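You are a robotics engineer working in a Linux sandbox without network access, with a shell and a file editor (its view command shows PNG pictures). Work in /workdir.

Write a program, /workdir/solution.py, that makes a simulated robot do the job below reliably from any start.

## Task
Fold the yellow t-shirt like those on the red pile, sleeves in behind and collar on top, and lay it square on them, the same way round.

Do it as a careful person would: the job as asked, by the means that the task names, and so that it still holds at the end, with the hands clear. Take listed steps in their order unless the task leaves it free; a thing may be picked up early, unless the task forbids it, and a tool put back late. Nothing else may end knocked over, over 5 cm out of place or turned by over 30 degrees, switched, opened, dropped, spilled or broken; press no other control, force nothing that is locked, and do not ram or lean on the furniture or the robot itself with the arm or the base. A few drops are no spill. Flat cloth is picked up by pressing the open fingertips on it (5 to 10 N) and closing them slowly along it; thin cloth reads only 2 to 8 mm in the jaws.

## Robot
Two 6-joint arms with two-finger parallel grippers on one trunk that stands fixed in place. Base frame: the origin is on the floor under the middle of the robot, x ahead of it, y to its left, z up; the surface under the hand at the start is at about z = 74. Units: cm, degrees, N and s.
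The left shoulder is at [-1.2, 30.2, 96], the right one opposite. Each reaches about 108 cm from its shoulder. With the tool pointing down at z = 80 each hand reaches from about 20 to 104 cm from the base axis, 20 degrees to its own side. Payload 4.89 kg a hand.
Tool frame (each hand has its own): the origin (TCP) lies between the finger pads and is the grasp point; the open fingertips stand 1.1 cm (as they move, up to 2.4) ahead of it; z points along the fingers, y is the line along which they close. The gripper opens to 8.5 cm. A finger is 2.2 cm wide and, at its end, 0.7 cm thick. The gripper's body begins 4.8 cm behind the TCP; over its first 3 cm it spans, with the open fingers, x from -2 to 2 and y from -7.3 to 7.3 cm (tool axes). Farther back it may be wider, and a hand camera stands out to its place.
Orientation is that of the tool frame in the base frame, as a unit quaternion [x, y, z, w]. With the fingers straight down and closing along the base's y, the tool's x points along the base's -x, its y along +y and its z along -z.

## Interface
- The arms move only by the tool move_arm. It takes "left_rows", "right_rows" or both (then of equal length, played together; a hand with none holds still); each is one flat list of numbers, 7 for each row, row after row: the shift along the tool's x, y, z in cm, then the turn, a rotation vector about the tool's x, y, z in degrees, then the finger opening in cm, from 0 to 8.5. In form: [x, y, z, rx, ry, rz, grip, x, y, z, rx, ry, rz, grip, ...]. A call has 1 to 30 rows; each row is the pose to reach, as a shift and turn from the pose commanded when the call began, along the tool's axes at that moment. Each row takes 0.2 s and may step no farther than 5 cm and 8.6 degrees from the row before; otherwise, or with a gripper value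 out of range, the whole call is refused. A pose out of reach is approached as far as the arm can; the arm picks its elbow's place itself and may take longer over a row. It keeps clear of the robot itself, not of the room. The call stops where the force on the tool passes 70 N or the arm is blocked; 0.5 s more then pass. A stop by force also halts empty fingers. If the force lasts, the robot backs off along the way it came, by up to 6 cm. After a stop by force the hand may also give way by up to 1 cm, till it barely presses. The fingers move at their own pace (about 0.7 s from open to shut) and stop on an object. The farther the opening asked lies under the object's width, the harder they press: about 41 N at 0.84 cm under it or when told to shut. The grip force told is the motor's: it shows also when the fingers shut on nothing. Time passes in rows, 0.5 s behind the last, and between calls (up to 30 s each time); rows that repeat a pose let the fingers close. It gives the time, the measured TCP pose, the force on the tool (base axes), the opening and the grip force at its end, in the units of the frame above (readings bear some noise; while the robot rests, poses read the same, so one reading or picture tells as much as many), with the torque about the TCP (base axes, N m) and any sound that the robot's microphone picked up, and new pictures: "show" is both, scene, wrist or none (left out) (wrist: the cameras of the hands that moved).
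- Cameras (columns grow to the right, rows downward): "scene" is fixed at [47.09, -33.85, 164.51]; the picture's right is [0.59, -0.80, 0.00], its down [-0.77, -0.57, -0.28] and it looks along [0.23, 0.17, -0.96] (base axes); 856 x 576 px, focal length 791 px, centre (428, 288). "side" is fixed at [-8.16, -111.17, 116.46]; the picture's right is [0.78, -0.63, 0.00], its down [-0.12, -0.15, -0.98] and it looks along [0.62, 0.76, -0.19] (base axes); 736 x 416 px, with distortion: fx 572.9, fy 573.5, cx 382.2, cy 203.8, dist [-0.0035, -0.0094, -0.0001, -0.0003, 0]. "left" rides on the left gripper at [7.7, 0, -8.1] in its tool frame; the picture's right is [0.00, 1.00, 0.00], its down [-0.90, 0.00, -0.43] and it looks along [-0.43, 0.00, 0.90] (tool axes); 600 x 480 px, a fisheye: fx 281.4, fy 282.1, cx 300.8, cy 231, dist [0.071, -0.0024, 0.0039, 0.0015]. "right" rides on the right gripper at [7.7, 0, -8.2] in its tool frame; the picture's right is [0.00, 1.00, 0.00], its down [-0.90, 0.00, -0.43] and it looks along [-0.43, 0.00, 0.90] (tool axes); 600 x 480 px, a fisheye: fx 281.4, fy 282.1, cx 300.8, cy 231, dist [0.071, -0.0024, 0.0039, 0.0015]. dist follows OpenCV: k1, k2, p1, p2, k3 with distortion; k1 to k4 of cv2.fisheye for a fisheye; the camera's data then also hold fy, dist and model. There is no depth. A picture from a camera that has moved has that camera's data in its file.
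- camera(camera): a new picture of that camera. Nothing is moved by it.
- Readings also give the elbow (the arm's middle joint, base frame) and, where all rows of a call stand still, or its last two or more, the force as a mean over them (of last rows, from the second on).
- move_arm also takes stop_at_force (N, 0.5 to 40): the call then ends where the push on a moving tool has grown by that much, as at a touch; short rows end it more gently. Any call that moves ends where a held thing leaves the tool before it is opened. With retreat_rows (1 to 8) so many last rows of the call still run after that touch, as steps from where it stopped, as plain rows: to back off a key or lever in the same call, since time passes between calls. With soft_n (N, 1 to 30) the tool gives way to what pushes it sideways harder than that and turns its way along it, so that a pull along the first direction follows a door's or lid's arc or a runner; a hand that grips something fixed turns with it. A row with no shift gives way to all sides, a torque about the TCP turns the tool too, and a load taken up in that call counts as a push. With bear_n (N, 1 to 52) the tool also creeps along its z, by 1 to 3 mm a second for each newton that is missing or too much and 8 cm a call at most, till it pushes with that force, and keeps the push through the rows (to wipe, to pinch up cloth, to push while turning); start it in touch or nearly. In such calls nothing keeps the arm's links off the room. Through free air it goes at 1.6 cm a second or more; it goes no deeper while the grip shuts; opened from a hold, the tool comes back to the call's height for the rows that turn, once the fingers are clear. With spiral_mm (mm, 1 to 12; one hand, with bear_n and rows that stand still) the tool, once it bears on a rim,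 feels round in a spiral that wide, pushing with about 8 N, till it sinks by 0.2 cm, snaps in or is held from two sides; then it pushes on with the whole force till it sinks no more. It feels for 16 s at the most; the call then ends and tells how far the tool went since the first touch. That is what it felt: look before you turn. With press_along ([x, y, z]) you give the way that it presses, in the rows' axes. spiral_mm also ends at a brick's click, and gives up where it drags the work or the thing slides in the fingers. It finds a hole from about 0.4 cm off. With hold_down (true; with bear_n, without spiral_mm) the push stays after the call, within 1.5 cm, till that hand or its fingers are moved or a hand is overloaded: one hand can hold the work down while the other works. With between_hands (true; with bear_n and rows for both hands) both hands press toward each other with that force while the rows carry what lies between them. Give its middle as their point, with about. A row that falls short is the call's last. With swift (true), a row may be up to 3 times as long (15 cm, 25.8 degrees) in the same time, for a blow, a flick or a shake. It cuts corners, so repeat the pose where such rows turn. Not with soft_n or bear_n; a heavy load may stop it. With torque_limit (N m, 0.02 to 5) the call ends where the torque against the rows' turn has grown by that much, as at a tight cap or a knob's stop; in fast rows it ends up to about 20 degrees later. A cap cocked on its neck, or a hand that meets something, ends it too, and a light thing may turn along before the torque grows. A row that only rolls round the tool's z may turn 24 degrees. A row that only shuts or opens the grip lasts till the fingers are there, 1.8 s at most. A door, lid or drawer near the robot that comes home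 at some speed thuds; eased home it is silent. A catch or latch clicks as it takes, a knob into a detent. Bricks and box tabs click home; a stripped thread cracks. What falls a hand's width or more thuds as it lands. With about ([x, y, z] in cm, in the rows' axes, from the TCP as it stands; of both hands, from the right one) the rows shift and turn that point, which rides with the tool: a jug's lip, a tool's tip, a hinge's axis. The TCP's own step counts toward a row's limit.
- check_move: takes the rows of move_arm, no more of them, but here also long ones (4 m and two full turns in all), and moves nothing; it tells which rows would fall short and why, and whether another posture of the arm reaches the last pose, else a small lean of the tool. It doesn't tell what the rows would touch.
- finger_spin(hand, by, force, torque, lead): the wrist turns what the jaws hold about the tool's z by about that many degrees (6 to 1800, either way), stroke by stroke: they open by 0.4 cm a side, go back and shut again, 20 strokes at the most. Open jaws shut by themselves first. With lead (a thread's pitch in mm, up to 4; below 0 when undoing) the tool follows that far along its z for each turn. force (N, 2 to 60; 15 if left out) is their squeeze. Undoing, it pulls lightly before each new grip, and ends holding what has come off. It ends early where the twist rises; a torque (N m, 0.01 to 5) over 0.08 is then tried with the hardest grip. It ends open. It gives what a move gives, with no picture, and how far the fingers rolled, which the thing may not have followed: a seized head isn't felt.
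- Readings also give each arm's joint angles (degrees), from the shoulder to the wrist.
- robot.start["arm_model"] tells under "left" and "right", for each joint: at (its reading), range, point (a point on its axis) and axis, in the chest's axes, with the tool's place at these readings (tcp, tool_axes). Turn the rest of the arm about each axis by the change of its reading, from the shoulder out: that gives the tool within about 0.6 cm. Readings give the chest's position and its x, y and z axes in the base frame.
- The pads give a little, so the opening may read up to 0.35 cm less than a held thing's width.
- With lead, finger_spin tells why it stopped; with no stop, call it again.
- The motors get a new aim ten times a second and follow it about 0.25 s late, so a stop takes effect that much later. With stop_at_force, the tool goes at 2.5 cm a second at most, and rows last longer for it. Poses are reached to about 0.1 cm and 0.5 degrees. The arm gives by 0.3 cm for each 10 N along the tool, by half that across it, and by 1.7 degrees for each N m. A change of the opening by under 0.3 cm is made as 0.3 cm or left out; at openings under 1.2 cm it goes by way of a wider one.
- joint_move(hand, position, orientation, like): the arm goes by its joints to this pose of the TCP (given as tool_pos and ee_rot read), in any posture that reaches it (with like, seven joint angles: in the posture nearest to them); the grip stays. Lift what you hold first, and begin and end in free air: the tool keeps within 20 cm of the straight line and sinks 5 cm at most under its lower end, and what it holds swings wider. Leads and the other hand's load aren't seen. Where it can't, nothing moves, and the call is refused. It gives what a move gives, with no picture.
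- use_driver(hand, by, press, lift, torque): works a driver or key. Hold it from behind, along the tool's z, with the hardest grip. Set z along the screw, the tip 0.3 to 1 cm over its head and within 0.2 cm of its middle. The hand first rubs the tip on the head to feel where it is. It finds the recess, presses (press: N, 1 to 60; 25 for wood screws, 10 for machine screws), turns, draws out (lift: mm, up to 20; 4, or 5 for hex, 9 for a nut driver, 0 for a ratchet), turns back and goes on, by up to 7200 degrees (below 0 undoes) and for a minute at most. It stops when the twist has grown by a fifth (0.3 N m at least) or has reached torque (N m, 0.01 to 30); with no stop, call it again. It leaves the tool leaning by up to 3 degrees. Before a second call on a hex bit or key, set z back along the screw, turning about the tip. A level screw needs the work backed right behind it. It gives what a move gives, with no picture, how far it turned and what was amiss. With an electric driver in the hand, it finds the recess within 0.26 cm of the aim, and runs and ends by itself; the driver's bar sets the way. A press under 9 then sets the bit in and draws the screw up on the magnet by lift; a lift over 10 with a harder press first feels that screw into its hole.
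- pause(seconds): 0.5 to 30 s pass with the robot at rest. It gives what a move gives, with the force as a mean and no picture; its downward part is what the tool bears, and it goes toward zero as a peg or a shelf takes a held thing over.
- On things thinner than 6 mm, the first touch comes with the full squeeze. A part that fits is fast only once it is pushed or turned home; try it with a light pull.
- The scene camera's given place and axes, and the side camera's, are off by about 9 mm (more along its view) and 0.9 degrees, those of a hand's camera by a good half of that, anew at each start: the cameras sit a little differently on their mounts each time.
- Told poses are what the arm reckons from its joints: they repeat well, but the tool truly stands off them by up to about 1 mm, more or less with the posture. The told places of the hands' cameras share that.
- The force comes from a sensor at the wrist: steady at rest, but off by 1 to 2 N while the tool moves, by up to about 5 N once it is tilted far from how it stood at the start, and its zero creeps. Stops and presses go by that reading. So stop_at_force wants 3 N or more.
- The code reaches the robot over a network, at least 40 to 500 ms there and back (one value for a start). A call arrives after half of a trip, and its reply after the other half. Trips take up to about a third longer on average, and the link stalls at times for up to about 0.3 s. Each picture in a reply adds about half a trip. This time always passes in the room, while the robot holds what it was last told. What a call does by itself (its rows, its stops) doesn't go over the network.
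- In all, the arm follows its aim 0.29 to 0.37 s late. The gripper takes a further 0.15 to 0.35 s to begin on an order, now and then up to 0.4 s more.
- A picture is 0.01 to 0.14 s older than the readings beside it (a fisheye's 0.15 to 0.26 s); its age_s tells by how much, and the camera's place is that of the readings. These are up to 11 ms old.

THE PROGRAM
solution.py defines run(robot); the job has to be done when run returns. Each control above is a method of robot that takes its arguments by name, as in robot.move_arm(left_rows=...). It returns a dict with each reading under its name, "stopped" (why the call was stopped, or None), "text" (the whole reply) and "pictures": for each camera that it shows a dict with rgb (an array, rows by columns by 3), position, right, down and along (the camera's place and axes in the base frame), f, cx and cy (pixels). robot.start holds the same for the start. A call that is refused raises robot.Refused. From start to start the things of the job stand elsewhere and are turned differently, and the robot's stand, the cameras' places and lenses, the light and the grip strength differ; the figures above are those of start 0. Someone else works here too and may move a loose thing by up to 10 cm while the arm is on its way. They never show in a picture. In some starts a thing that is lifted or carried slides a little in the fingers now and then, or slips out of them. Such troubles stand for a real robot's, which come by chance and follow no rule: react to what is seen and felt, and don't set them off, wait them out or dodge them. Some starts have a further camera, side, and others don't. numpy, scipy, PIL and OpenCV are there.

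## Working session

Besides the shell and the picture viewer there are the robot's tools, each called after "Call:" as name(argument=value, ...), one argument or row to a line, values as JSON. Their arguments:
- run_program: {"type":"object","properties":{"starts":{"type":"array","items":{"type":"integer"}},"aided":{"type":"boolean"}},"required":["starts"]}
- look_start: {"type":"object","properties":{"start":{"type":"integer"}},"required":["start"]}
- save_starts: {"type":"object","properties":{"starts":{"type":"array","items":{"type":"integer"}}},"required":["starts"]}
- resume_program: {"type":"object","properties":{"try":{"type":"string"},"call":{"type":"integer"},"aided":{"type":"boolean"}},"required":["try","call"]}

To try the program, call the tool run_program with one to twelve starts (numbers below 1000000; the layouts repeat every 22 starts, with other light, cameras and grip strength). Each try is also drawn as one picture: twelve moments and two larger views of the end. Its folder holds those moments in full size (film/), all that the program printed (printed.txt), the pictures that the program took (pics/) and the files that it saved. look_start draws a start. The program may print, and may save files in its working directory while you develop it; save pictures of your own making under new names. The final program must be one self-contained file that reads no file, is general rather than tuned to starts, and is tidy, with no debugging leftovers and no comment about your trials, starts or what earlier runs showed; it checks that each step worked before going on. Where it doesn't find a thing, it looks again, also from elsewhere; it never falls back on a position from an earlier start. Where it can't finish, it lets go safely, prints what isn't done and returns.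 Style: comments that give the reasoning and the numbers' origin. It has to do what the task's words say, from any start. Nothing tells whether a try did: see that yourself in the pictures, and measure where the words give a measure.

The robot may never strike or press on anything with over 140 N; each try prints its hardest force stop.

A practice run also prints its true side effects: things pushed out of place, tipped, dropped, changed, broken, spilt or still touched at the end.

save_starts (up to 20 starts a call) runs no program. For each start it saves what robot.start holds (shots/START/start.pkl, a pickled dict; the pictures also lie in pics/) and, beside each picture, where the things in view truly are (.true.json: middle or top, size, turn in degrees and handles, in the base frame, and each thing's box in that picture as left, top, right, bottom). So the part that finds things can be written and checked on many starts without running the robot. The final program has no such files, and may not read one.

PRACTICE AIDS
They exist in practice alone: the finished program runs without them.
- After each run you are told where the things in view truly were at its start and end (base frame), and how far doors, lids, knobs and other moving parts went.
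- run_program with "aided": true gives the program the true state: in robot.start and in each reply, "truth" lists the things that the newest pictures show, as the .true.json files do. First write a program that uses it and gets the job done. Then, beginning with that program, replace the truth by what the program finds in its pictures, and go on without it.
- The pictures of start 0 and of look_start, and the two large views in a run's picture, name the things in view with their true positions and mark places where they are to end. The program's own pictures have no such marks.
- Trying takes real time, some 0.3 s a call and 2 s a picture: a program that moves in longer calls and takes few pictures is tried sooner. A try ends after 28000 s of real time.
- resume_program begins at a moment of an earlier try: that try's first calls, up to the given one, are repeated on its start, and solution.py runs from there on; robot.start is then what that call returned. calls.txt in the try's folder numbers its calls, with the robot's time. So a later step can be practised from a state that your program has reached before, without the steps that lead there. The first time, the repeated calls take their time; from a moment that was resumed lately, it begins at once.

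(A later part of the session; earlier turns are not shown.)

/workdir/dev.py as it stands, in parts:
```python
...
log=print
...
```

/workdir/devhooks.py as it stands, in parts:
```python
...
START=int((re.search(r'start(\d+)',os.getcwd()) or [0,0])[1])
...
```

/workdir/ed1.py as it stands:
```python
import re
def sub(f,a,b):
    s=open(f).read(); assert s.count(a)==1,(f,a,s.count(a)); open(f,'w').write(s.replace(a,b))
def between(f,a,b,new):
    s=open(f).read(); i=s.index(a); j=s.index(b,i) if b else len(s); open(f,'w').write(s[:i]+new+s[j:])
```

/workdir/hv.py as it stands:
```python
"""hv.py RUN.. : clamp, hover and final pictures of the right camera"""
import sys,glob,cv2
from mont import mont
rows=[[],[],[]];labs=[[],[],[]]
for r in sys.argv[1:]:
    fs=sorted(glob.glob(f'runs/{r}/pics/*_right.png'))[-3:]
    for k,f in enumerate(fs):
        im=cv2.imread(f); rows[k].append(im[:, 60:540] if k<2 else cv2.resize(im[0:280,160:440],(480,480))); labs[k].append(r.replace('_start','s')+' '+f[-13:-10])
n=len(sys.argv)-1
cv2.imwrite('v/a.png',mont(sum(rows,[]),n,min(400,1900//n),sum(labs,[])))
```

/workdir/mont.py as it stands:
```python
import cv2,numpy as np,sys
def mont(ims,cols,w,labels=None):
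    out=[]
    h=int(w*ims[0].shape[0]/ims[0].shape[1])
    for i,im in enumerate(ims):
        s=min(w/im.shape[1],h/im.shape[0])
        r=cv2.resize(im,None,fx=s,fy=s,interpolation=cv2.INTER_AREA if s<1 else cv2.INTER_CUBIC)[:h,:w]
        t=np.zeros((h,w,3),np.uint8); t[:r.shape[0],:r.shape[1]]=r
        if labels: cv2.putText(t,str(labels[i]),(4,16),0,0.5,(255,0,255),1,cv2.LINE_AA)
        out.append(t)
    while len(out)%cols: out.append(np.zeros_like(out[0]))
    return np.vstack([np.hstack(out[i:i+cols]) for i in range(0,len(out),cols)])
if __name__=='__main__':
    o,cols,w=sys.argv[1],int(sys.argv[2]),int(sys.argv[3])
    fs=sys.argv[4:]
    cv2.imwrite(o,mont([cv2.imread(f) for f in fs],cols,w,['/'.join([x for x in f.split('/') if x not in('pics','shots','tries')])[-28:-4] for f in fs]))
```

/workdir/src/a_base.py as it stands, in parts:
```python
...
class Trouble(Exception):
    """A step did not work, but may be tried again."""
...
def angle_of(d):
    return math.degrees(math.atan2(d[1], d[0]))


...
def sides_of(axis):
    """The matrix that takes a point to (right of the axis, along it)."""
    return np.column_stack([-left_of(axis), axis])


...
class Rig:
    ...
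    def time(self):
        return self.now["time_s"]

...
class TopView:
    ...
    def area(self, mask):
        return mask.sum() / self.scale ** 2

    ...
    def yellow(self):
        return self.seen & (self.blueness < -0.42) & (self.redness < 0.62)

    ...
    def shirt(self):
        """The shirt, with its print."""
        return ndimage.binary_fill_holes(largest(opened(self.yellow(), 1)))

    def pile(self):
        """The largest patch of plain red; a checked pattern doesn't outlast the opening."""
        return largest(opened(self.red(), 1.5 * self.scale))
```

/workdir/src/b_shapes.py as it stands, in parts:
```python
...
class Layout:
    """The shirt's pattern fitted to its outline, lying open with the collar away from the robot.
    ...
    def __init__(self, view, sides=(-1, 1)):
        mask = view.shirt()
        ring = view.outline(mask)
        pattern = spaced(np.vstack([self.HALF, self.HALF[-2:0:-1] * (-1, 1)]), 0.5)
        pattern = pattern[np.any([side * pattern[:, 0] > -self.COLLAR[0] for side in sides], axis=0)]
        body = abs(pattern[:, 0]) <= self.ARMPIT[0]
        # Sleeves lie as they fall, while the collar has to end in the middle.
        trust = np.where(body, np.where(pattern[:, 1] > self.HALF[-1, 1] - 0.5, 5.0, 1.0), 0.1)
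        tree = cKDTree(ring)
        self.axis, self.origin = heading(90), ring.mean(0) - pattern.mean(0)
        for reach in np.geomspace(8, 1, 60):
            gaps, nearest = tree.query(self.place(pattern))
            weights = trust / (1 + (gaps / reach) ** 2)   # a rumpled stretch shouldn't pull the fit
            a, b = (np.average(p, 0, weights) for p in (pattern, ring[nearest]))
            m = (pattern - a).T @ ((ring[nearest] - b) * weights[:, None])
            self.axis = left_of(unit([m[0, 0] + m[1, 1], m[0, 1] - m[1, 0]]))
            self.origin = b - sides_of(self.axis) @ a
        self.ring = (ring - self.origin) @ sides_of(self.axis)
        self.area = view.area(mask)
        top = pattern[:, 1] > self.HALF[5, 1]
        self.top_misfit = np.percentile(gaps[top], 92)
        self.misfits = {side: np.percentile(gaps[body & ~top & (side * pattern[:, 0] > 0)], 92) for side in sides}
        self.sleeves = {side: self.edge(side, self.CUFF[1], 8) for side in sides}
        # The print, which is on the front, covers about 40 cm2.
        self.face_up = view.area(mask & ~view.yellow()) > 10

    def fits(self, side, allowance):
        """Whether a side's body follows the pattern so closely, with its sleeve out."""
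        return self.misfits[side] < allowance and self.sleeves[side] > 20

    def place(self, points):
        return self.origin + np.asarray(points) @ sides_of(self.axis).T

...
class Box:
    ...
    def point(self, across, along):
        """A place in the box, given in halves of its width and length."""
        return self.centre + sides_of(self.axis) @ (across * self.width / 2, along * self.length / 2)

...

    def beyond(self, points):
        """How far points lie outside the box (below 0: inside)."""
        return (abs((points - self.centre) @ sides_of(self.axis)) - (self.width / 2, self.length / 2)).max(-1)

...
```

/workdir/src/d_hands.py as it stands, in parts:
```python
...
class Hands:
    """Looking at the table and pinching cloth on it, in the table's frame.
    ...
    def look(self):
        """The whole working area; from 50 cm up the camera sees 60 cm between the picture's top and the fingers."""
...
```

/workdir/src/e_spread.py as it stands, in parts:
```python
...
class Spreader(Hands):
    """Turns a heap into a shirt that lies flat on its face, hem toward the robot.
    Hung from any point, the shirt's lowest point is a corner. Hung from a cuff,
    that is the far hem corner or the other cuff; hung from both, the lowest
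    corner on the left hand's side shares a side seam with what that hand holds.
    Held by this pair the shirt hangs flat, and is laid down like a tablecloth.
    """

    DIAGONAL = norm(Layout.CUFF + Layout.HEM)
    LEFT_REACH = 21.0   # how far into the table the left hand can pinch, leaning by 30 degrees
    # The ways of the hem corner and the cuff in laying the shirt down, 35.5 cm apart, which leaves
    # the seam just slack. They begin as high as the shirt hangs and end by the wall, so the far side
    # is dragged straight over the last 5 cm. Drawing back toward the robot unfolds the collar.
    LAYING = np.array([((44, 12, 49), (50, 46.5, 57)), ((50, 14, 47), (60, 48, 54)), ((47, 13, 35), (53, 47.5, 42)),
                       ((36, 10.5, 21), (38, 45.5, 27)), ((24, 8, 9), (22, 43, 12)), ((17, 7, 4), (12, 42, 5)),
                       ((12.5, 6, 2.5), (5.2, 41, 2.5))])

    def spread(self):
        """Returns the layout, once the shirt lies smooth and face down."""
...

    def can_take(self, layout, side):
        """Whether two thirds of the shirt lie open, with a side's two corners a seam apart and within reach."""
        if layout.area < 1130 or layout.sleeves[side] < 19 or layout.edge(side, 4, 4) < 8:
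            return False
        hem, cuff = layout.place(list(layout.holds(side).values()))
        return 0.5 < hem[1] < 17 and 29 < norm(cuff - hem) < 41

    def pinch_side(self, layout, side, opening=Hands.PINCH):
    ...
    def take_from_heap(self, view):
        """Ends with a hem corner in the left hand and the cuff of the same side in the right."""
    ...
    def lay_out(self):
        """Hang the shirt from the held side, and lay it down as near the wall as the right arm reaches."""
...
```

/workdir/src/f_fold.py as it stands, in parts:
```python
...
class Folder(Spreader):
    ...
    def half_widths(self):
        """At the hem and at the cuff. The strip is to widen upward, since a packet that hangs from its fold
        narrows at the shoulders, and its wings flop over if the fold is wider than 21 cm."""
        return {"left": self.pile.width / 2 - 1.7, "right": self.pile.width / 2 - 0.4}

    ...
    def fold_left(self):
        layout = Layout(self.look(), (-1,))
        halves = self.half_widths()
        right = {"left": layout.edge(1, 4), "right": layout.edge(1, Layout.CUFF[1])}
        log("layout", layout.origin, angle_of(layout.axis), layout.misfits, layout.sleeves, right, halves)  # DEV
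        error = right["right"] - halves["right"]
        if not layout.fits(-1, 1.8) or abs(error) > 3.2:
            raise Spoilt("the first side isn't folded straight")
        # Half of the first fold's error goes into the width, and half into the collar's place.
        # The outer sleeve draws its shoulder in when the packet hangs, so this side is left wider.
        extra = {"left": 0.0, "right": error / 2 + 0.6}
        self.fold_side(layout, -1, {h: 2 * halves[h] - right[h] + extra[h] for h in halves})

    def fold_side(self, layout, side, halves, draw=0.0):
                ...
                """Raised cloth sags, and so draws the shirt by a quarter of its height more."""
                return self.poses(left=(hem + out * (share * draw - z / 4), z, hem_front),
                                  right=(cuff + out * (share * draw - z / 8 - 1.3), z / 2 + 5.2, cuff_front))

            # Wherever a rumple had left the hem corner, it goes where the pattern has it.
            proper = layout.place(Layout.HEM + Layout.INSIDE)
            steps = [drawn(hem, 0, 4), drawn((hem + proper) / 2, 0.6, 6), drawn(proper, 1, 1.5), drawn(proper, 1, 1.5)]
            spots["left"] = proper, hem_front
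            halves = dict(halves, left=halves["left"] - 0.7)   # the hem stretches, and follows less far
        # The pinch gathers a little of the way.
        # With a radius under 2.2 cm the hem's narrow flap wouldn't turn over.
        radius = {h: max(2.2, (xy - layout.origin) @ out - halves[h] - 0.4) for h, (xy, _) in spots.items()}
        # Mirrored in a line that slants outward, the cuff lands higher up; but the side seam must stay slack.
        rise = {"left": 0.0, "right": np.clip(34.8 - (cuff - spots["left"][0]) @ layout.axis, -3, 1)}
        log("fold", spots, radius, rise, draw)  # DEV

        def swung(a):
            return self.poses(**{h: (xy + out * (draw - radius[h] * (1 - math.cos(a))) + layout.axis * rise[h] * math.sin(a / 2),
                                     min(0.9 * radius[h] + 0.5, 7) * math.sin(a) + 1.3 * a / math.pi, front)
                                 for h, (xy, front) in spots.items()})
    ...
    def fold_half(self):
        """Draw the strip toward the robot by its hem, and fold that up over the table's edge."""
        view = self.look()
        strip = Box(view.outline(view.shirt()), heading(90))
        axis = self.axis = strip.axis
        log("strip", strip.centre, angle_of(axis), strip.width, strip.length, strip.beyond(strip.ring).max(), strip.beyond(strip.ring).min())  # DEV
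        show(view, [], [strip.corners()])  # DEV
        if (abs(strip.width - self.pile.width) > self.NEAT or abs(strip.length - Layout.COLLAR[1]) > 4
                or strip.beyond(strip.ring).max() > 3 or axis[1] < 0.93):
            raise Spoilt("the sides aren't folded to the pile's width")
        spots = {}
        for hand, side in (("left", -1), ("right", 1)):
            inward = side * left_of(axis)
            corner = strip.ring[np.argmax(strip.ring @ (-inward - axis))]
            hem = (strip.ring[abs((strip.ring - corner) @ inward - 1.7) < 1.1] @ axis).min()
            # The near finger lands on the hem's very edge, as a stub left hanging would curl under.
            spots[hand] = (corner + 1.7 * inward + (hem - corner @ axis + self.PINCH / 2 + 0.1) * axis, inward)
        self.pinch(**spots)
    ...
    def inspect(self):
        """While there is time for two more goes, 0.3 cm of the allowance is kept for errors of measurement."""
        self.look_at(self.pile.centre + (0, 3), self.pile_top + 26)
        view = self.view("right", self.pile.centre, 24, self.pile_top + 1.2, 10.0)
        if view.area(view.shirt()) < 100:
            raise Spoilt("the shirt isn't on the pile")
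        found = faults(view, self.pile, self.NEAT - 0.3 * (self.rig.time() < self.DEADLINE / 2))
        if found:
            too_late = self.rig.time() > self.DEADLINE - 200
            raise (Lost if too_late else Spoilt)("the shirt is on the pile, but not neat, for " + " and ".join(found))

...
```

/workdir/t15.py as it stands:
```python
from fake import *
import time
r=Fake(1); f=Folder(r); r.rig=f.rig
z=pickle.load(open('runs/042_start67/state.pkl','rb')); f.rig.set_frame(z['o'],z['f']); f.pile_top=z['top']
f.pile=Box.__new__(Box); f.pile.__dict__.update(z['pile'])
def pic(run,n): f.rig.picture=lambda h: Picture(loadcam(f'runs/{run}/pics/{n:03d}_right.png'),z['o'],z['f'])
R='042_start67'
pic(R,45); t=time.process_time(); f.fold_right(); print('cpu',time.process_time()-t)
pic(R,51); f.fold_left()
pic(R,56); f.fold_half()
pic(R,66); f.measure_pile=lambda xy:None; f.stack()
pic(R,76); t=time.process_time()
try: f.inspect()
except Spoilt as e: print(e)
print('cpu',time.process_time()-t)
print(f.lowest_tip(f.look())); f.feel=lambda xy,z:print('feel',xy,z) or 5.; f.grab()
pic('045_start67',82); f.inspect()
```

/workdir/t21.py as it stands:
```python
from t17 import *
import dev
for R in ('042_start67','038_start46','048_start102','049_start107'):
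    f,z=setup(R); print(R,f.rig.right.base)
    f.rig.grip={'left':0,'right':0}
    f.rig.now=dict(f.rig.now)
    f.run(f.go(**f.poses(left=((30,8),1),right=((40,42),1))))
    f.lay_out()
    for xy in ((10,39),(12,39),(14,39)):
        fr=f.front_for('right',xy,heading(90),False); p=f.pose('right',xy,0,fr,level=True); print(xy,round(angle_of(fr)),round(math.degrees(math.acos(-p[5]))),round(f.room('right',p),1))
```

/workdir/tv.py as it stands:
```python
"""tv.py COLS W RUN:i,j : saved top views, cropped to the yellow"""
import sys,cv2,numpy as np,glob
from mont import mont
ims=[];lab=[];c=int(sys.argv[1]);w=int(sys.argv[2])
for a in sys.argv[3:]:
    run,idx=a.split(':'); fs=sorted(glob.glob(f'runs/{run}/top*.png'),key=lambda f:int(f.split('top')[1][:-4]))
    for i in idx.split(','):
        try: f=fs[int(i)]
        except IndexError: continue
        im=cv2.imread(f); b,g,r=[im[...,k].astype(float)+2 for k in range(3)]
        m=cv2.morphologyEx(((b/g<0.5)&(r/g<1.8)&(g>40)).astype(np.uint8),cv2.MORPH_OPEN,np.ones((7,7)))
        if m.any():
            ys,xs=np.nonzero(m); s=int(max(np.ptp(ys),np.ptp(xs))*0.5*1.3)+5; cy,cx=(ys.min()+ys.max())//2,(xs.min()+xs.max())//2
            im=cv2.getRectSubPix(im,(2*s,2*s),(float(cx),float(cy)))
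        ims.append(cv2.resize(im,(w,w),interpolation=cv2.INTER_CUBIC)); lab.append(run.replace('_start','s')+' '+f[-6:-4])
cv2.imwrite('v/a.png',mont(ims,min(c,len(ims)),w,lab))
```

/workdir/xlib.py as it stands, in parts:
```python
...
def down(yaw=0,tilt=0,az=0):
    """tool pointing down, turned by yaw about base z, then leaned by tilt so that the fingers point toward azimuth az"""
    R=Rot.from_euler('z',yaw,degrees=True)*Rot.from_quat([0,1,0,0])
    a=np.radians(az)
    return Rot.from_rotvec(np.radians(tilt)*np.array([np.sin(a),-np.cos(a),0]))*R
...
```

View /workdir/v/a.png

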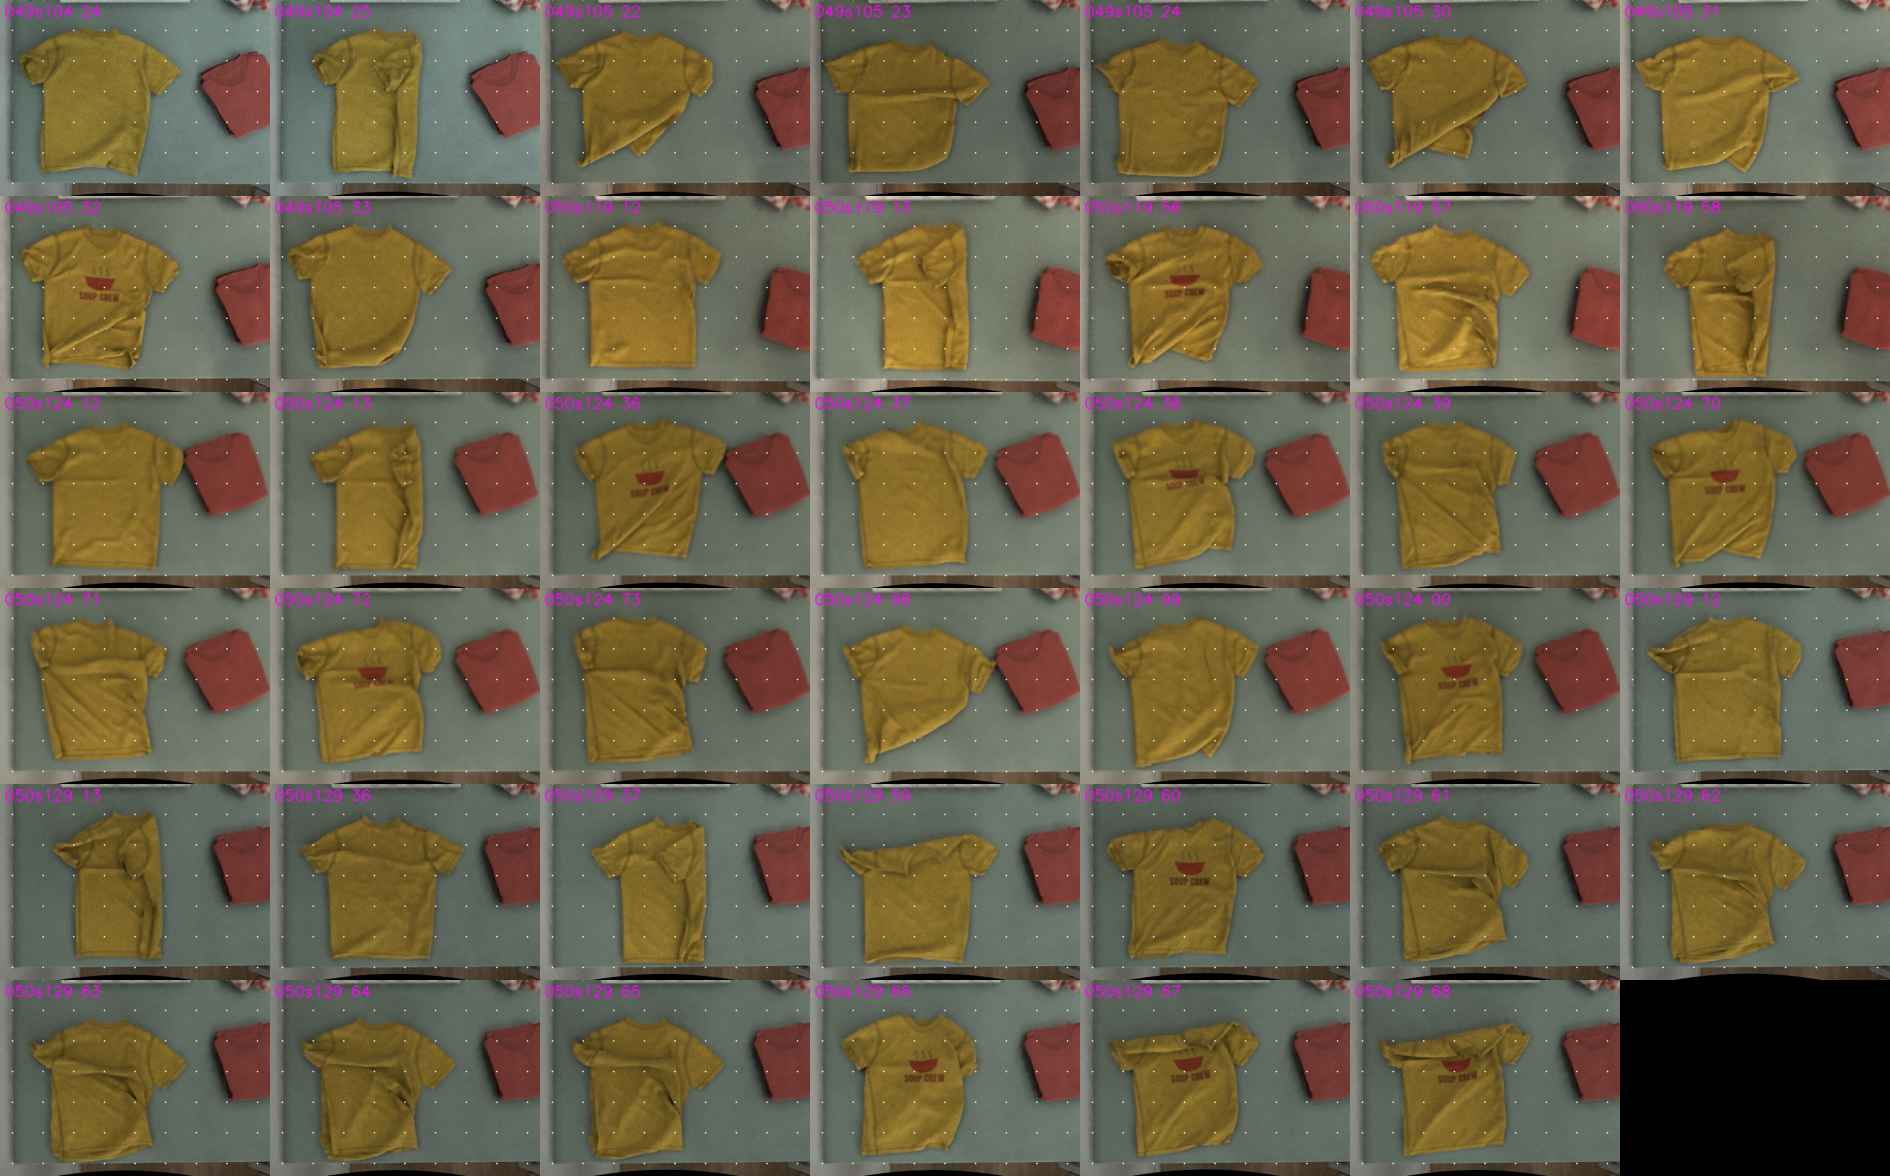

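```bash
cd /workdir; cat > e.py <<'EOF'
from ed1 import *
E='src/e_spread.py'; B='src/b_shapes.py'; F='src/f_fold.py'
between(E,"    # The ways of the hem corner and the cuff in laying","    def can_take",'''    # The ways of the hem corner and the cuff in laying the shirt down, 35.5 cm apart, which leaves the
    # seam just slack. They begin as high as the shirt hangs and go aside faster than down, so the far side
    # trails from its first touch, by 10 cm in all. Drawing back toward the robot unfolds the collar.
    LAYING = np.array([((46, 12, 47), (53, 45.5, 57)), ((59, 12, 42), (70, 44, 54)), ((53, 12.5, 32), (56, 46.5, 42)),
                       ((39, 10.5, 20), (39, 45.3, 27)), ((25, 8, 9), (22, 43, 12)), ((17, 7, 4), (12, 42, 5)),
                       ((12.5, 6, 2.5), (5.2, 41, 2.5))])

    def spread(self):
        """Returns the layout, once the shirt lies smooth and face down."""
        side = None
        for laid in range(9):
            view = self.look()
            layout = Layout(view)
            log("layout", layout.origin, angle_of(layout.axis), layout.top_misfit, layout.misfits, layout.sleeves, layout.face_up, view.area(view.shirt()))  # DEV
            # A smooth shirt fits its pattern to about 1 cm. Folding draws out some rumples, and more
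            # are put up with each time, as every new hold also shears the front against the back a little.
            smooth = layout.top_misfit < 1.4 + 0.06 * laid and max(layout.flaws.values()) < 2.0 + 0.35 * laid
            smooth = smooth and not self.again(laid)  # DEV
            sides = [s for s in (1, -1) if self.can_take(layout, s)]
            if len(sides) == 2 and smooth and not layout.face_up and layout.axis[1] > 0.97:
                return layout
            # A flaw stays in the side that is held, and falls out of the other. Taking the far side turns the
            # shirt over; by the wall the hands must lean and pinch less neatly, so that isn't done twice running.
            costs = {s: layout.flaws[s] + 1.5 * (layout.face_up != (s == 1)) + 2.5 * (s == side == -1) for s in sides}
            costs = {1: 0} if self.again(laid) and 1 in sides else costs  # DEV
            side = min(costs, key=costs.get) if sides and laid != 5 else None
            if side:
                self.pinch_side(layout, side)
            else:
                self.take_from_heap(view)
            self.lay_out()
        raise Trouble("the shirt wouldn't lie flat")

    def again(self, laid): return False  # DEV

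''')
between(B,"        # The print, which is on the front","    def place(self, points)",'''        # A sleeve that is 2.5 cm short has its cuff turned under, which is as bad as a rumple of 2 cm.
        self.flaws = {side: max(self.misfits[side], 0.8 * (self.CUFF[0] - self.sleeves[side])) for side in sides}
        # The print, which is on the front, covers about 40 cm2.
        self.face_up = view.area(mask & ~view.yellow()) > 10

''')
sub(F,'''return {"left": self.pile.width / 2 - 1.7, "right": self.pile.width / 2 - 0.4}''','''return {"left": self.pile.width / 2 - 1.0, "right": self.pile.width / 2 + 0.1}''')
sub(F,"if not layout.fits(-1, 1.8) or abs(error) > 3.2:","if layout.misfits[-1] > 2 or layout.sleeves[-1] < 20 or abs(error) > 3.2:")
sub(F,'halves["left"] - 0.7)','halves["left"] - 1.3)')
sub(F,'''        # The pinch gathers a little of the way.
''','''        # The pinch gathers a little of the way, and more so on the sleeve.
''')
sub(F,'''halves[h] - 0.4) for h, (xy, _) in spots.items()}''','''halves[h] - gather)
                  for (h, (xy, _)), gather in zip(spots.items(), (0.4, 0.9))}''')
sub(F,'''        if (abs(strip.width - self.pile.width) > self.NEAT or abs(strip.length - Layout.COLLAR[1]) > 4
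                or strip.beyond(strip.ring).max() > 3 or axis[1] < 0.93):
''','''        # The upper half will show, and from its waist, where the fold comes, it ends about 1 cm wider.
        shoulders, waist = (strip.width_at(down) - self.pile.width for down in (8, self.pile.length))
        log("widths", shoulders, waist)  # DEV
        if (not -self.NEAT - 0.7 < waist < 1.8 or abs(shoulders) > self.NEAT + 0.3
                or abs(strip.length - Layout.COLLAR[1]) > 4 or strip.beyond(strip.ring).max() > 3 or axis[1] < 0.93):
''')
sub(B,'''    def beyond(self, points):''','''    def width_at(self, down):
        """The outline's width so far from the collar's end."""
        local = (self.ring - self.point(0, 1)) @ sides_of(self.axis)
        return np.ptp(local[abs(local[:, 1] + down) < 1, 0])

    def beyond(self, points):''')
sub(F,'''        """While there is time for two more goes, 0.3 cm of the allowance is kept for errors of measurement."""
''','')
sub(F,"self.NEAT - 0.3 * (self.rig.time() < self.DEADLINE / 2))","self.NEAT)")
EOF
python3 e.py; grep -n "fits(" src/*.py; cat > exp.py <<'EOF'
Hands.DEADLINE=262
if START%2:
    Hands.DEADLINE=320
    Spreader.again=lambda self,laid: laid in (1,2)
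EOF
sh mk.sh; cat dev.py | head -20; python3 t21.py 2>&1 | cut -c1-200; python3 t15.py 2>&1 | cut -c1-200 | tail -50
```

```text
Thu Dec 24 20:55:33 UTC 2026
import glob,os,json,pickle,numpy as np,cv2
def source(): return ''.join(open(f).read() for f in sorted(glob.glob('/workdir/src/*.py')))
exec(compile(source(),'main','exec'),globals())
def shot(i): return pickle.load(open(f'/workdir/shots/{i}/start.pkl','rb'))
def loadcam(png):
    c=json.load(open(png[:-4]+'.json')); c['rgb']=cv2.imread(png)[...,::-1].copy(); return c
def save(f,rgb): cv2.imwrite(f,np.ascontiguousarray(rgb[...,::-1]))
from mont import mont
def things(i):
    ts={}
    for f in glob.glob(f'/workdir/shots/{i%22}/pics/*.true.json'):
        t=json.load(open(f)); t=t if isinstance(t,list) else t['things']
        for x in t:
            if x['name'] not in ts or x['centre'][2]>ts[x['name']]['centre'][2]: ts[x['name']]=x
    return ts
np.set_printoptions(precision=2,suppress=True,linewidth=200)
def runview(run,pic,low=(-4,-8),high=(100,62),z=0.3,scale=10):
    fr=np.load(f'/workdir/runs/{run}/frame.npz')
    if pic is None: f=sorted(glob.glob(f'/workdir/runs/{run}/pics/*_right.png'))[-1]
    else: f=f'/workdir/runs/{run}/pics/{pic}.png'
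042_start67 [ 84.24 -22.71  21.98]
   2.9 [30.    8.    1.   -0.   -0.   -1.   -5.27] [ 40.    42.     1.     0.     0.    -1.   -24.52]
shift [ 0. -0.  0.]
   8.4 [59.   12.   42.78  0.24  0.66 -0.71 20.42] [70.   44.   54.12 -0.02  0.1  -0.99  4.66]
   13.9 [ 12.5    6.     2.79  -0.26  -0.04  -0.97 -12.07] [  5.2   41.     3.    -0.35   0.28  -0.89 -41.73]
   15.6 [ 12.5    6.    11.67  -0.26  -0.04  -0.97 -11.56] [  5.2   41.    12.1   -0.35   0.28  -0.89 -48.1 ]
(10, 39) 90 21 0.1
(12, 39) 90 15 0.3
(14, 39) 90 9 0.2
038_start46 [ 88.99 -22.89  21.95]
   2.9 [30.    8.    1.   -0.   -0.   -1.   -8.31] [ 40.    42.     1.     0.     0.    -1.   -27.57]
shift [ 0. -0.  0.]
   8.4 [59.   12.   42.74  0.2   0.64 -0.74 15.61] [70.   44.   54.12 -0.03  0.1  -0.99  0.6 ]
   14.1 [ 12.5    6.     2.79  -0.24   0.08  -0.97 -17.47] [  5.2   41.     3.19  -0.5    0.38  -0.78 -47.94]
   15.8 [ 12.5    6.    11.67  -0.24   0.08  -0.97 -18.63] [  5.2   41.    12.48  -0.5    0.38  -0.78 -60.08]
(10, 39) 100 36 0.5
(12, 39) 90 36 0.4
(14, 39) 90 24 0.0
048_start102 [ 90.14 -26.64  22.  ]
   2.9 [30.    8.    1.17 -0.    0.16 -0.99 -9.4 ] [ 40.    42.     1.     0.     0.    -1.   -27.08]
shift [ 3.   -1.05  0.  ]
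   8.6 [62.   10.95 42.85  0.23  0.74 -0.63 20.25] [73.   42.95 54.17 -0.04  0.15 -0.99  2.36]
   14.3 [ 15.5    4.95   2.73  -0.13   0.16  -0.98 -17.97] [  8.2   39.95   3.19  -0.49   0.4   -0.78 -46.26]
   16.0 [ 15.5    4.95  11.56  -0.13   0.16  -0.98 -19.22] [  8.2   39.95  12.48  -0.49   0.4   -0.78 -58.78]
(10, 39) 120 36 0.1
(12, 39) 110 36 0.6
(14, 39) 100 33 0.2
049_start107 [ 90.86 -28.42  21.99]
   2.9 [30.    8.    1.23 -0.    0.21 -0.98 -9.02] [ 40.    42.     1.     0.     0.    -1.   -26.97]
shift [ 5.   -1.75  0.  ]
   8.6 [64.   10.25 42.89  0.26  0.77 -0.59 24.28] [75.   42.25 54.23 -0.05  0.2  -0.98  3.48]
   14.3 [ 17.5    4.25   2.62  -0.06   0.08  -0.99 -16.32] [ 10.2   39.25   3.19  -0.48   0.4   -0.78 -45.37]
   16.0 [ 17.5    4.25  11.39  -0.1    0.12  -0.99 -16.62] [ 10.2   39.25  12.48  -0.48   0.4   -0.78 -58.08]
(10, 39) 140 39 0.2
(12, 39) 120 36 0.0
(14, 39) 110 36 0.5
   29.3 [42.35  5.73 -0.38  0.   -0.   -1.    1.47] [ 51.78  35.24  -0.38   0.     0.    -1.   -18.81]
fold {'left': (array([41.91,  3.54]), array([0.02, 1.  ])), 'right': (array([51.78, 35.24]), array([0.02, 1.  ]))} {'left': np.float64(6.557212657606811), 'right': np.float64(12.87432918991689)} {'lef
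   33.8 [36.79  3.65  1.3   0.   -0.   -1.   -2.17] [ 34.06  36.6    1.3    0.     0.    -1.   -31.5 ]
   35.5 [32.59  3.74  9.9   0.   -0.   -1.   -4.98] [ 34.06  36.6    9.9    0.     0.    -1.   -31.5 ]
cpu 0.8530364879999999
   38.6 [ 36.  -34.   26.    0.   -0.   -1.   -2.7] [ 35.    26.    50.     0.     0.    -1.   -34.16]
follow [464.65 449.75] [ 0.5 -0.5]
layout [34.13  1.31] 88.72816148473932 {-1: np.float64(0.4581405464541069)} {-1: np.float64(25.528334461913644)} {'left': np.float64(9.809917403794486), 'right': np.float64(10.05042265636887)} {'left'
   43.1 [ 19.18   3.22  -0.38   0.    -0.    -1.   -14.09] [ 10.83  37.84  -0.04   0.01   0.31  -0.95 -45.89]
fold {'left': (array([19.18,  3.22]), array([0.02, 1.  ])), 'right': (array([10.83, 37.84]), array([0.02, 1.  ]))} {'left': np.float64(6.113913083632703), 'right': np.float64(12.263881091816595)} {'le
   46.4 [31.4   2.95  1.3   0.   -0.   -1.   -5.91] [ 35.36  37.67   1.3   -0.    -0.    -1.   -30.34]
   48.1 [35.6   2.86  9.9   0.   -0.   -1.   -3.07] [ 35.36  37.67   9.9   -0.    -0.    -1.   -30.34]
   51.2 [ 36.  -34.   26.    0.   -0.   -1.   -2.7] [ 35.    26.    50.    -0.    -0.    -1.   -34.16]
follow [463.77 449.5 ] [ 0.5  -0.75]
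strip [33.97 24.78] 88.04981725447531 18.835951006214252 47.187870420705494 0.8121702311410459 -1.857110213160328
widths -0.8554408688701862 -1.614795352899943
   56.1 [ 27.81   2.67  -0.38   0.    -0.    -1.   -99.04] [41.62  3.67 -0.21 -0.16  0.01 -0.99 48.72]
half {'left': (array([27.81,  2.67]), array([ 1.  , -0.03])), 'right': (array([41.62,  3.67]), array([-1.  ,  0.03]))} [33.7  16.98] {'left': np.float64(18.510603372558343), 'right': np.float64(17.047
   59.2 [  27.07  -19.02   20.      0.     -0.     -1.   -102.19] [ 40.88 -18.02  20.17  -0.16   0.02  -0.99  23.9 ]
   62.7 [ 28.11  11.39   2.91   0.     0.1   -0.99 -98.4 ] [41.82  9.46  2.97 -0.12  0.09 -0.99 51.21]
   64.4 [ 28.29  16.78  10.71   0.01   0.36  -0.93 -98.02] [42.   14.85 10.43 -0.05  0.01 -1.   55.08]
   68.5 [ 30.   -48.    34.     0.    -0.    -1.   -14.28] [ 45.    15.    30.    -0.     0.    -1.   -31.89]
   70.6 [ 30.   -48.    34.     0.    -0.    -1.   -14.28] [ 26.    10.    36.    -0.     0.    -1.   -49.11]
packet [33.97  6.67] 86.67522392207623 18.834978436132413 21.33088681746333 0.8549322851741756 edge -0.09999999999999742 4.3693221388062256 16.937014266739986
   77.1 [ 30.   -48.    34.     0.    -0.    -1.   -14.28] [33.61  0.4   2.7   0.06  0.95 -0.29 28.56]
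   78.0 [ 30.   -48.    34.     0.    -0.    -1.   -14.28] [33.61  0.4   2.7   0.06  0.95 -0.29 28.56]
   83.1 [ 30.   -48.    34.     0.    -0.    -1.   -14.28] [34.54 16.46 22.02 -0.   -0.   -1.   47.14]
   89.8 [ 30.   -48.    34.     0.    -0.    -1.   -14.28] [ 76.47  31.57  24.74  -0.    -0.    -1.   -76.58]
follow [453.84 446.19] [-0.5 -1. ]
   93.5 [ 30.   -48.    34.     0.    -0.    -1.   -14.28] [ 79.19  10.71   5.3   -0.02   0.17  -0.98 -64.38]
   96.0 [ 30.   -48.    34.     0.    -0.    -1.   -14.28] [ 80.49   0.74  15.8    0.03  -0.21  -0.98 -64.62]
   99.5 [ 30.   -48.    34.     0.    -0.    -1.   -14.28] [78.29 20.59 29.8  -0.   -0.   -1.   10.02]
final [-1.54 -0.72 -0.35  2.12] -2.246546301818995 1.8024864942345928 2.6094929560789666 3.5
final [-1.54 -0.72 -0.35  2.12] -2.2 1.8 {'its size': 2.2, 'its edges': 2.1, 'its place': 2.3, 'a part that sticks out': 1.3, 'its corners': 4.1, 'creases': 29.9, 'a hidden front': 22.6, 'its collar':
the shirt is on the pile, but not neat, for its corners and creases and a hidden front and its collar
cpu 0.19676084000000005
   102.8 [ 36.  -34.   26.    0.   -0.   -1.   -2.7] [ 35.    26.    50.    -0.    -0.    -1.   -34.16]
follow [52.4  27.94] [ 0.  -0.5]
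   105.7 [ 36.  -34.   26.    0.   -0.   -1.   -2.7] [70.79 22.1  34.08 -0.   -0.   -1.   -0.07]
   107.6 [ 36.  -34.   26.    0.   -0.   -1.   -2.7] [86.79 22.1  34.08 -0.   -0.   -1.   20.62]
None
   111.3 [ 36.  -34.   26.    0.   -0.   -1.   -2.7] [ 35.    26.    50.    -0.    -0.    -1.   -34.16]
follow [52.4  27.94] [ 0.  -0.5]
   114.6 [ 36.  -34.   26.    0.   -0.   -1.   -2.7] [78.4  22.8  34.   -0.   -0.   -1.    9.66]
feel [78.4 16.8] 5.800038410524474
   117.9 [ 36.  -34.   26.    0.   -0.   -1.   -2.7] [78.4  16.8   4.62 -0.   -0.   -1.   11.18]
   120.6 [ 36.  -34.   26.    0.   -0.   -1.   -2.7] [78.4  16.8  40.   -0.   -0.   -1.   11.18]
   122.3 [ 36.  -34.   26.    0.   -0.   -1.   -2.7] [78.29 20.59 29.8  -0.   -0.   -1.   10.02]
final [-1.65 -0.18  1.44 -0.02] -1.8104524496281869 1.444783382890808 -2.8520879641236405 2.5
final [-1.65 -0.18  1.44 -0.02] -1.8 1.4 {'its size': 1.8, 'its edges': 1.7, 'its place': 2.0, 'a part that sticks out': 0.7, 'its corners': 2.3, 'creases': 0.9, 'a hidden front': 5.7, 'its collar': 2
```

Call:
run_program(
  starts=[138,146,151,143],
  aided=true,
)

```text
start 138: the program ran to its end; ended at 198 s after 52 calls; force stops 0; side effects: none; picture: runs/053_start138/film.png
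truly, at the start (base frame, cm): yellow t-shirt middle [68.6, -36.1, 76.6], its own corners (two of the hem, then the upper outer ends) [[62.9, -34.4, 74.6], [67.9, -32.4, 74.2], [67.2, -39.3, 74.1], [77.7, -24.7, 74.8]], the middle of its top edge [74.1, -35.7, 74.2], 20% lying open; folded red t-shirt middle [55.0, -69.9, 77.1], turned -141.0 degrees; folded red t-shirt middle [54.6, -71.5, 75.0], turned -143.0 degrees
truly, at the end (base frame, cm): yellow t-shirt middle [54.3, -70.0, 80.1], its own corners (two of the hem, then the upper outer ends) [[62.1, -78.6, 79.2], [57.6, -82.2, 78.6], [55.7, -68.2, 81.2], [54.1, -72.6, 79.3]], the middle of its top edge [59.6, -78.9, 81.6], 24% lying open; folded red t-shirt middle [54.9, -69.8, 77.1], turned -141.0 degrees; folded red t-shirt middle [54.6, -71.4, 75.0], turned -143.0 degrees; checked napkin middle [72.6, -99.1, 75.5], its own corners [[73.4, -94.4, 74.1], [81.9, -95.2, 74.1], [82.6, -106.0, 74.1], [59.1, -98.8, 74.1]], 33% lying open
final [-1.1 -0.1 -1.1  0.5] -0.8 -0.3 {'its size': 0.8, 'its edges': 1.1, 'its place': 2.1, 'a part that sticks out': 1.7, 'its corners': 3.6, 'creases': 36.4, 'a hidden front': 16.5, 'its collar': 0.5}
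Not done: the yellow shirt doesn't lie neatly folded on the pile, as the shirt is on the pile, but not neat, for a part that sticks out and creases

start 146: the program ran to its end; ended at 196 s after 51 calls; force stops 0; side effects: none; picture: runs/053_start146/film.png
truly, at the start (base frame, cm): yellow t-shirt middle [79.8, -39.4, 76.6], its own corners (two of the hem, then the upper outer ends) [[74.2, -37.4, 74.6], [79.3, -35.7, 74.2], [78.3, -42.5, 74.1], [89.5, -28.5, 74.7]], the middle of its top edge [85.3, -39.3, 74.2], 20% lying open; folded red t-shirt middle [64.1, -69.4, 77.1], turned -115.0 degrees; folded red t-shirt middle [65.1, -70.3, 75.0], turned -117.0 degrees
truly, at the end (base frame, cm): yellow t-shirt middle [62.3, -68.7, 79.9], its own corners (two of the hem, then the upper outer ends) [[72.6, -71.9, 78.5], [70.4, -78.8, 78.7], [64.3, -69.9, 79.3], [69.8, -62.8, 78.8]], the middle of its top edge [73.4, -73.9, 79.3], 24% lying open; folded red t-shirt middle [64.0, -69.4, 77.1], turned -115.0 degrees; folded red t-shirt middle [65.0, -70.3, 75.0], turned -117.0 degrees; checked napkin middle [79.7, -99.1, 75.5], its own corners [[80.5, -94.4, 74.1], [89.0, -95.2, 74.1], [89.6, -106.0, 74.1], [66.2, -98.8, 74.1]], 33% lying open
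final [-1.3 -0.6  1.   1.5] -1.9 2.6 {'its size': 2.6, 'its edges': 1.5, 'its place': 2.2, 'a part that sticks out': 1.4, 'its corners': 3.9, 'creases': 0.9, 'a hidden front': 9.2, 'its collar': 1.5}
Not done: the yellow shirt doesn't lie neatly folded on the pile, as the shirt is on the pile, but not neat, for its size and its corners

start 151: the program ran to its end; ended at 262 s after 61 calls; force stops 0; side effects: none; picture: runs/053_start151/film.png
truly, at the start (base frame, cm): yellow t-shirt middle [89.0, -34.2, 76.6], its own corners (two of the hem, then the upper outer ends) [[84.4, -30.4, 74.6], [89.8, -30.6, 74.2], [86.5, -36.6, 74.1], [101.8, -27.3, 74.7]], the middle of its top edge [94.2, -36.0, 74.2], 20% lying open; folded red t-shirt middle [57.7, -75.5, 77.1], turned -122.0 degrees; folded red t-shirt middle [58.8, -76.4, 75.0], turned -125.0 degrees
truly, at the end (base frame, cm): yellow t-shirt middle [56.0, -75.3, 80.0], its own corners (two of the hem, then the upper outer ends) [[68.3, -77.7, 78.8], [63.1, -86.6, 78.5], [58.3, -73.4, 79.7], [55.7, -79.0, 80.8]], the middle of its top edge [66.1, -79.8, 79.5], 24% lying open; folded red t-shirt middle [57.7, -75.5, 77.1], turned -122.0 degrees; folded red t-shirt middle [58.8, -76.4, 75.0], turned -125.0 degrees; checked napkin middle [79.7, -99.1, 75.5], its own corners [[80.5, -94.4, 74.1], [89.0, -95.2, 74.1], [89.6, -106.0, 74.1], [66.2, -98.8, 74.1]], 33% lying open
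final [-0.9  0.4  0.5 -0.6] -0.5 -0.0 {'its size': 0.5, 'its edges': 0.9, 'its place': 1.5, 'a part that sticks out': 1.0, 'its corners': 1.9, 'creases': 1.5, 'a hidden front': 6.3, 'its collar': 0.8}
The yellow shirt lies folded on the pile.

start 143: the program ran to its end; ended at 255 s after 62 calls; force stops 0; side effects: none; picture: runs/053_start143/film.png
truly, at the start (base frame, cm): yellow t-shirt middle [77.2, -36.7, 76.6], its own corners (two of the hem, then the upper outer ends) [[72.1, -33.6, 74.6], [77.5, -32.9, 74.2], [75.1, -39.4, 74.1], [88.9, -28.0, 74.7]], the middle of its top edge [82.7, -37.7, 74.2], 20% lying open; folded red t-shirt middle [41.6, -69.4, 77.1], turned -160.0 degrees; folded red t-shirt middle [41.5, -70.3, 75.0], turned -162.0 degrees
truly, at the end (base frame, cm): yellow t-shirt middle [40.0, -68.1, 80.0], its own corners (two of the hem, then the upper outer ends) [[47.2, -80.5, 79.0], [40.8, -78.2, 79.6], [41.0, -66.6, 79.8], [38.5, -68.2, 80.0]], the middle of its top edge [43.7, -78.1, 81.6], 24% lying open; folded red t-shirt middle [41.6, -69.4, 77.1], turned -160.0 degrees; folded red t-shirt middle [41.5, -70.3, 75.0], turned -162.0 degrees
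final [-1.4  0.6  0.5  0.6] -0.8 1.1 {'its size': 1.1, 'its edges': 1.4, 'its place': 1.6, 'a part that sticks out': 1.0, 'its corners': 3.5, 'creases': 2.0, 'a hidden front': 7.6, 'its collar': 0.2}
The yellow shirt lies folded on the pile.
```

```bash
cd /workdir; for r in 138 146 151 143; do echo == $r; grep -E "^(layout|strip|widths|packet|final|TROUBLE)" runs/053_start$r/log.txt | sed -E 's/np.float64//g; s/([0-9]\.[0-9])[0-9]+/\1/g'| cut -c1-200; done; python3 prof4.py 053_start138 053_start146 053_start151 053_start143;  python3 tv.py 6 320 053_start138:11,12,14,17,19,19 053_start146:11,12,14,17,19,19 053_start151:11,12,13,14,16,-2 053_start143:11,12,13,14,16,-2; cp v/a.png v/b.png; python3 hv.py 053_start138 053_start146 053_start151 053_start143
```

```text
== 138
layout [ 18.1 -17.2] 65.2 4.8 {-1: (28.8), 1: (29.3)} {-1: (10.6), 1: (12.9)} False 346.5
layout [25.5  3.1] 85.6 0.6 {-1: (1.3), 1: (0.3)} {-1: (26.5), 1: (27.0)} False 1703.9
layout [32.6  1.9] 85.4 {-1: (0.4)} {-1: (25.8)} {'left': (8.4), 'right': (10.6)} {'left': (9.1), 'right': (10.2)}
strip [34.1 25.2] 87.5 18.8 47.2 1.8 -2.1
widths 1.9 -0.8
packet [32.8  6.9] 85.3 21.3 21.1 1.3 edge 2.6e-15 4.0 16.9
final [-1.1 -0.1 -1.1  0.5] -0.8 -0.2 -9.9 -0.5
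== 146
layout [ 17.9 -12.1] 63.9 4.3 {-1: (28.3), 1: (28.8)} {-1: (11.5), 1: (12.0)} False 349.4
layout [31.7  2.4] 90.4 0.7 {-1: (0.6), 1: (0.7)} {-1: (25.6), 1: (24.6)} False 1666.0
layout [34.3  2.4] 91.4 {-1: (0.5)} {-1: (25.3)} {'left': (8.2), 'right': (8.2)} {'left': (9.1), 'right': (10.2)}
strip [32.4 25.6] 90.6 18.5 47.1 0.5 -1.5
widths -1.8 -1.3
packet [33.5  6.6] 90.0 18.4 22.1 0.5 edge -0.6 4.2 17.8
final [-1.3 -0.6  1.   1.5] -1.8 2.5 -1.7 1.5
== 151
layout [-4.3 -1.5] 44.7 5.8 {-1: (29.1), 1: (29.2)} {-1: (10.2), 1: (13.4)} False 346.2
layout [32.6  4.3] 90.8 0.6 {-1: (1.3), 1: (1.1)} {-1: (26.7), 1: (26.8)} False 1785.0
layout [30.4  2.1] 86.2 0.5 {-1: (1.1), 1: (0.6)} {-1: (26.7), 1: (27.2)} True 1761.9
layout [28.9  1.2] 83.3 0.5 {-1: (0.5), 1: (0.8)} {-1: (26.3), 1: (27.1)} False 1761.1
layout [35.6  0.6] 80.1 {-1: (0.5)} {-1: (25.9)} {'left': (9.7), 'right': (10.2)} {'left': (9.1), 'right': (10.2)}
strip [38.8 23.2] 82.5 19.9 48.2 1.1 -1.5
widths 0.9 -0.0
packet [37.8  5.6] 85.0 20.7 22.5 0.7 edge -1.1 4.9 17.5
final [-0.9  0.4  0.5 -0.6] -0.5 -0.0 2.4 0.7
== 143
layout [ 5.2 -5.4] 52.8 5.3 {-1: (28.9), 1: (29.0)} {-1: (10.6), 1: (12.9)} False 344.0
layout [25.2  2.2] 85.5 0.6 {-1: (1.3), 1: (0.6)} {-1: (26.5), 1: (27.1)} False 1676.9
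layout [24.9  3.4] 84.8 0.4 {-1: (0.4), 1: (2.5)} {-1: (26.1), 1: (27.3)} True 1696.4
layout [26.2  2.8] 86.6 0.6 {-1: (1.1), 1: (0.8)} {-1: (26.1), 1: (26.8)} False 1755.3
layout [33.   2.6] 84.0 {-1: (0.4)} {-1: (25.7)} {'left': (9.5), 'right': (9.8)} {'left': (9.1), 'right': (10.2)}
strip [35.  25.8] 88.2 19.2 47.6 1.1 -1.9
widths 0.7 -0.3
packet [33.7  7.8] 87.0 20.4 21.4 1.0 edge 0.6 4.0 17.3
final [-1.4  0.6  0.5  0.6] -0.7 1.1 -0.1 -0.2
053 138 R cuff [ 25.7  35.8] > [-2.6 37.2] hem [ 14.8   1.7] > [ 2.5  2.2] mid 11.5 8.7 edge [ 10.2  10.2   9.7   9.6   9.4   8.1   7.8]
053 138 L cuff [ 24.5  34.9] > [-1.4 35.9] hem [ 14.8   1. ] > [ 5.5  1. ] mid 11.5 10.2 edge [ 11.7  11.9  11.7  11.    9.7   8.2   8.3]
                                                             sum [ 21.9  22.1  21.3  20.5  19.1  16.3  16.1]
053 146 R cuff [ 20.7  35.7] > [  2.7  36.4] hem [ 14.8   1.7] > [ 2.2  1.5] mid 11.7 8.5 edge [ 7.6  8.4  8.2  7.9  7.9  7.8  7.4]
053 146 L cuff [ 23.9  36.2] > [  1.5  36.2] hem [ 14.4   1.5] > [ 6.5  1.5] mid 12.7 10.4 edge [  9.2   9.7  10.2  10.8  10.9  10.6   9.8]
                                                             sum [ 16.8  18.   18.4  18.6  18.8  18.4  17.3]
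053 151 R cuff [ 25.8  34.7] > [-3.9 35.4] hem [ 14.8   1.6] > [ 3.1  1.5] mid 10.9 8.9 edge [ 9.7  9.6  9.4  9.2  9.4  9.5  9.2]
053 151 L cuff [ 24.5  34.9] > [-0.9 35.9] hem [ 14.3   1.4] > [ 3.6  1.4] mid 11.8 9.0 edge [ 11.8  11.9  11.7  11.4  11.   10.1   9.3]
                                                             sum [ 21.5  21.5  21.2  20.6  20.5  19.5  18.5]
053 143 R cuff [ 25.5  34.9] > [-3.3 35.4] hem [ 14.8   1.7] > [ 3.1  1.5] mid 11.1 8.9 edge [ 8.9  9.2  9.3  9.3  9.4  9.   8.9]
053 143 L cuff [ 24.3  34.5] > [-0.2 35.5] hem [ 14.5   1.3] > [ 4.   1.2] mid 12.0 9.3 edge [ 11.5  11.8  11.8  11.3  10.5   8.1   7.6]
                                                             sum [ 20.4  21.   21.   20.6  19.9  17.2  16.5]
```

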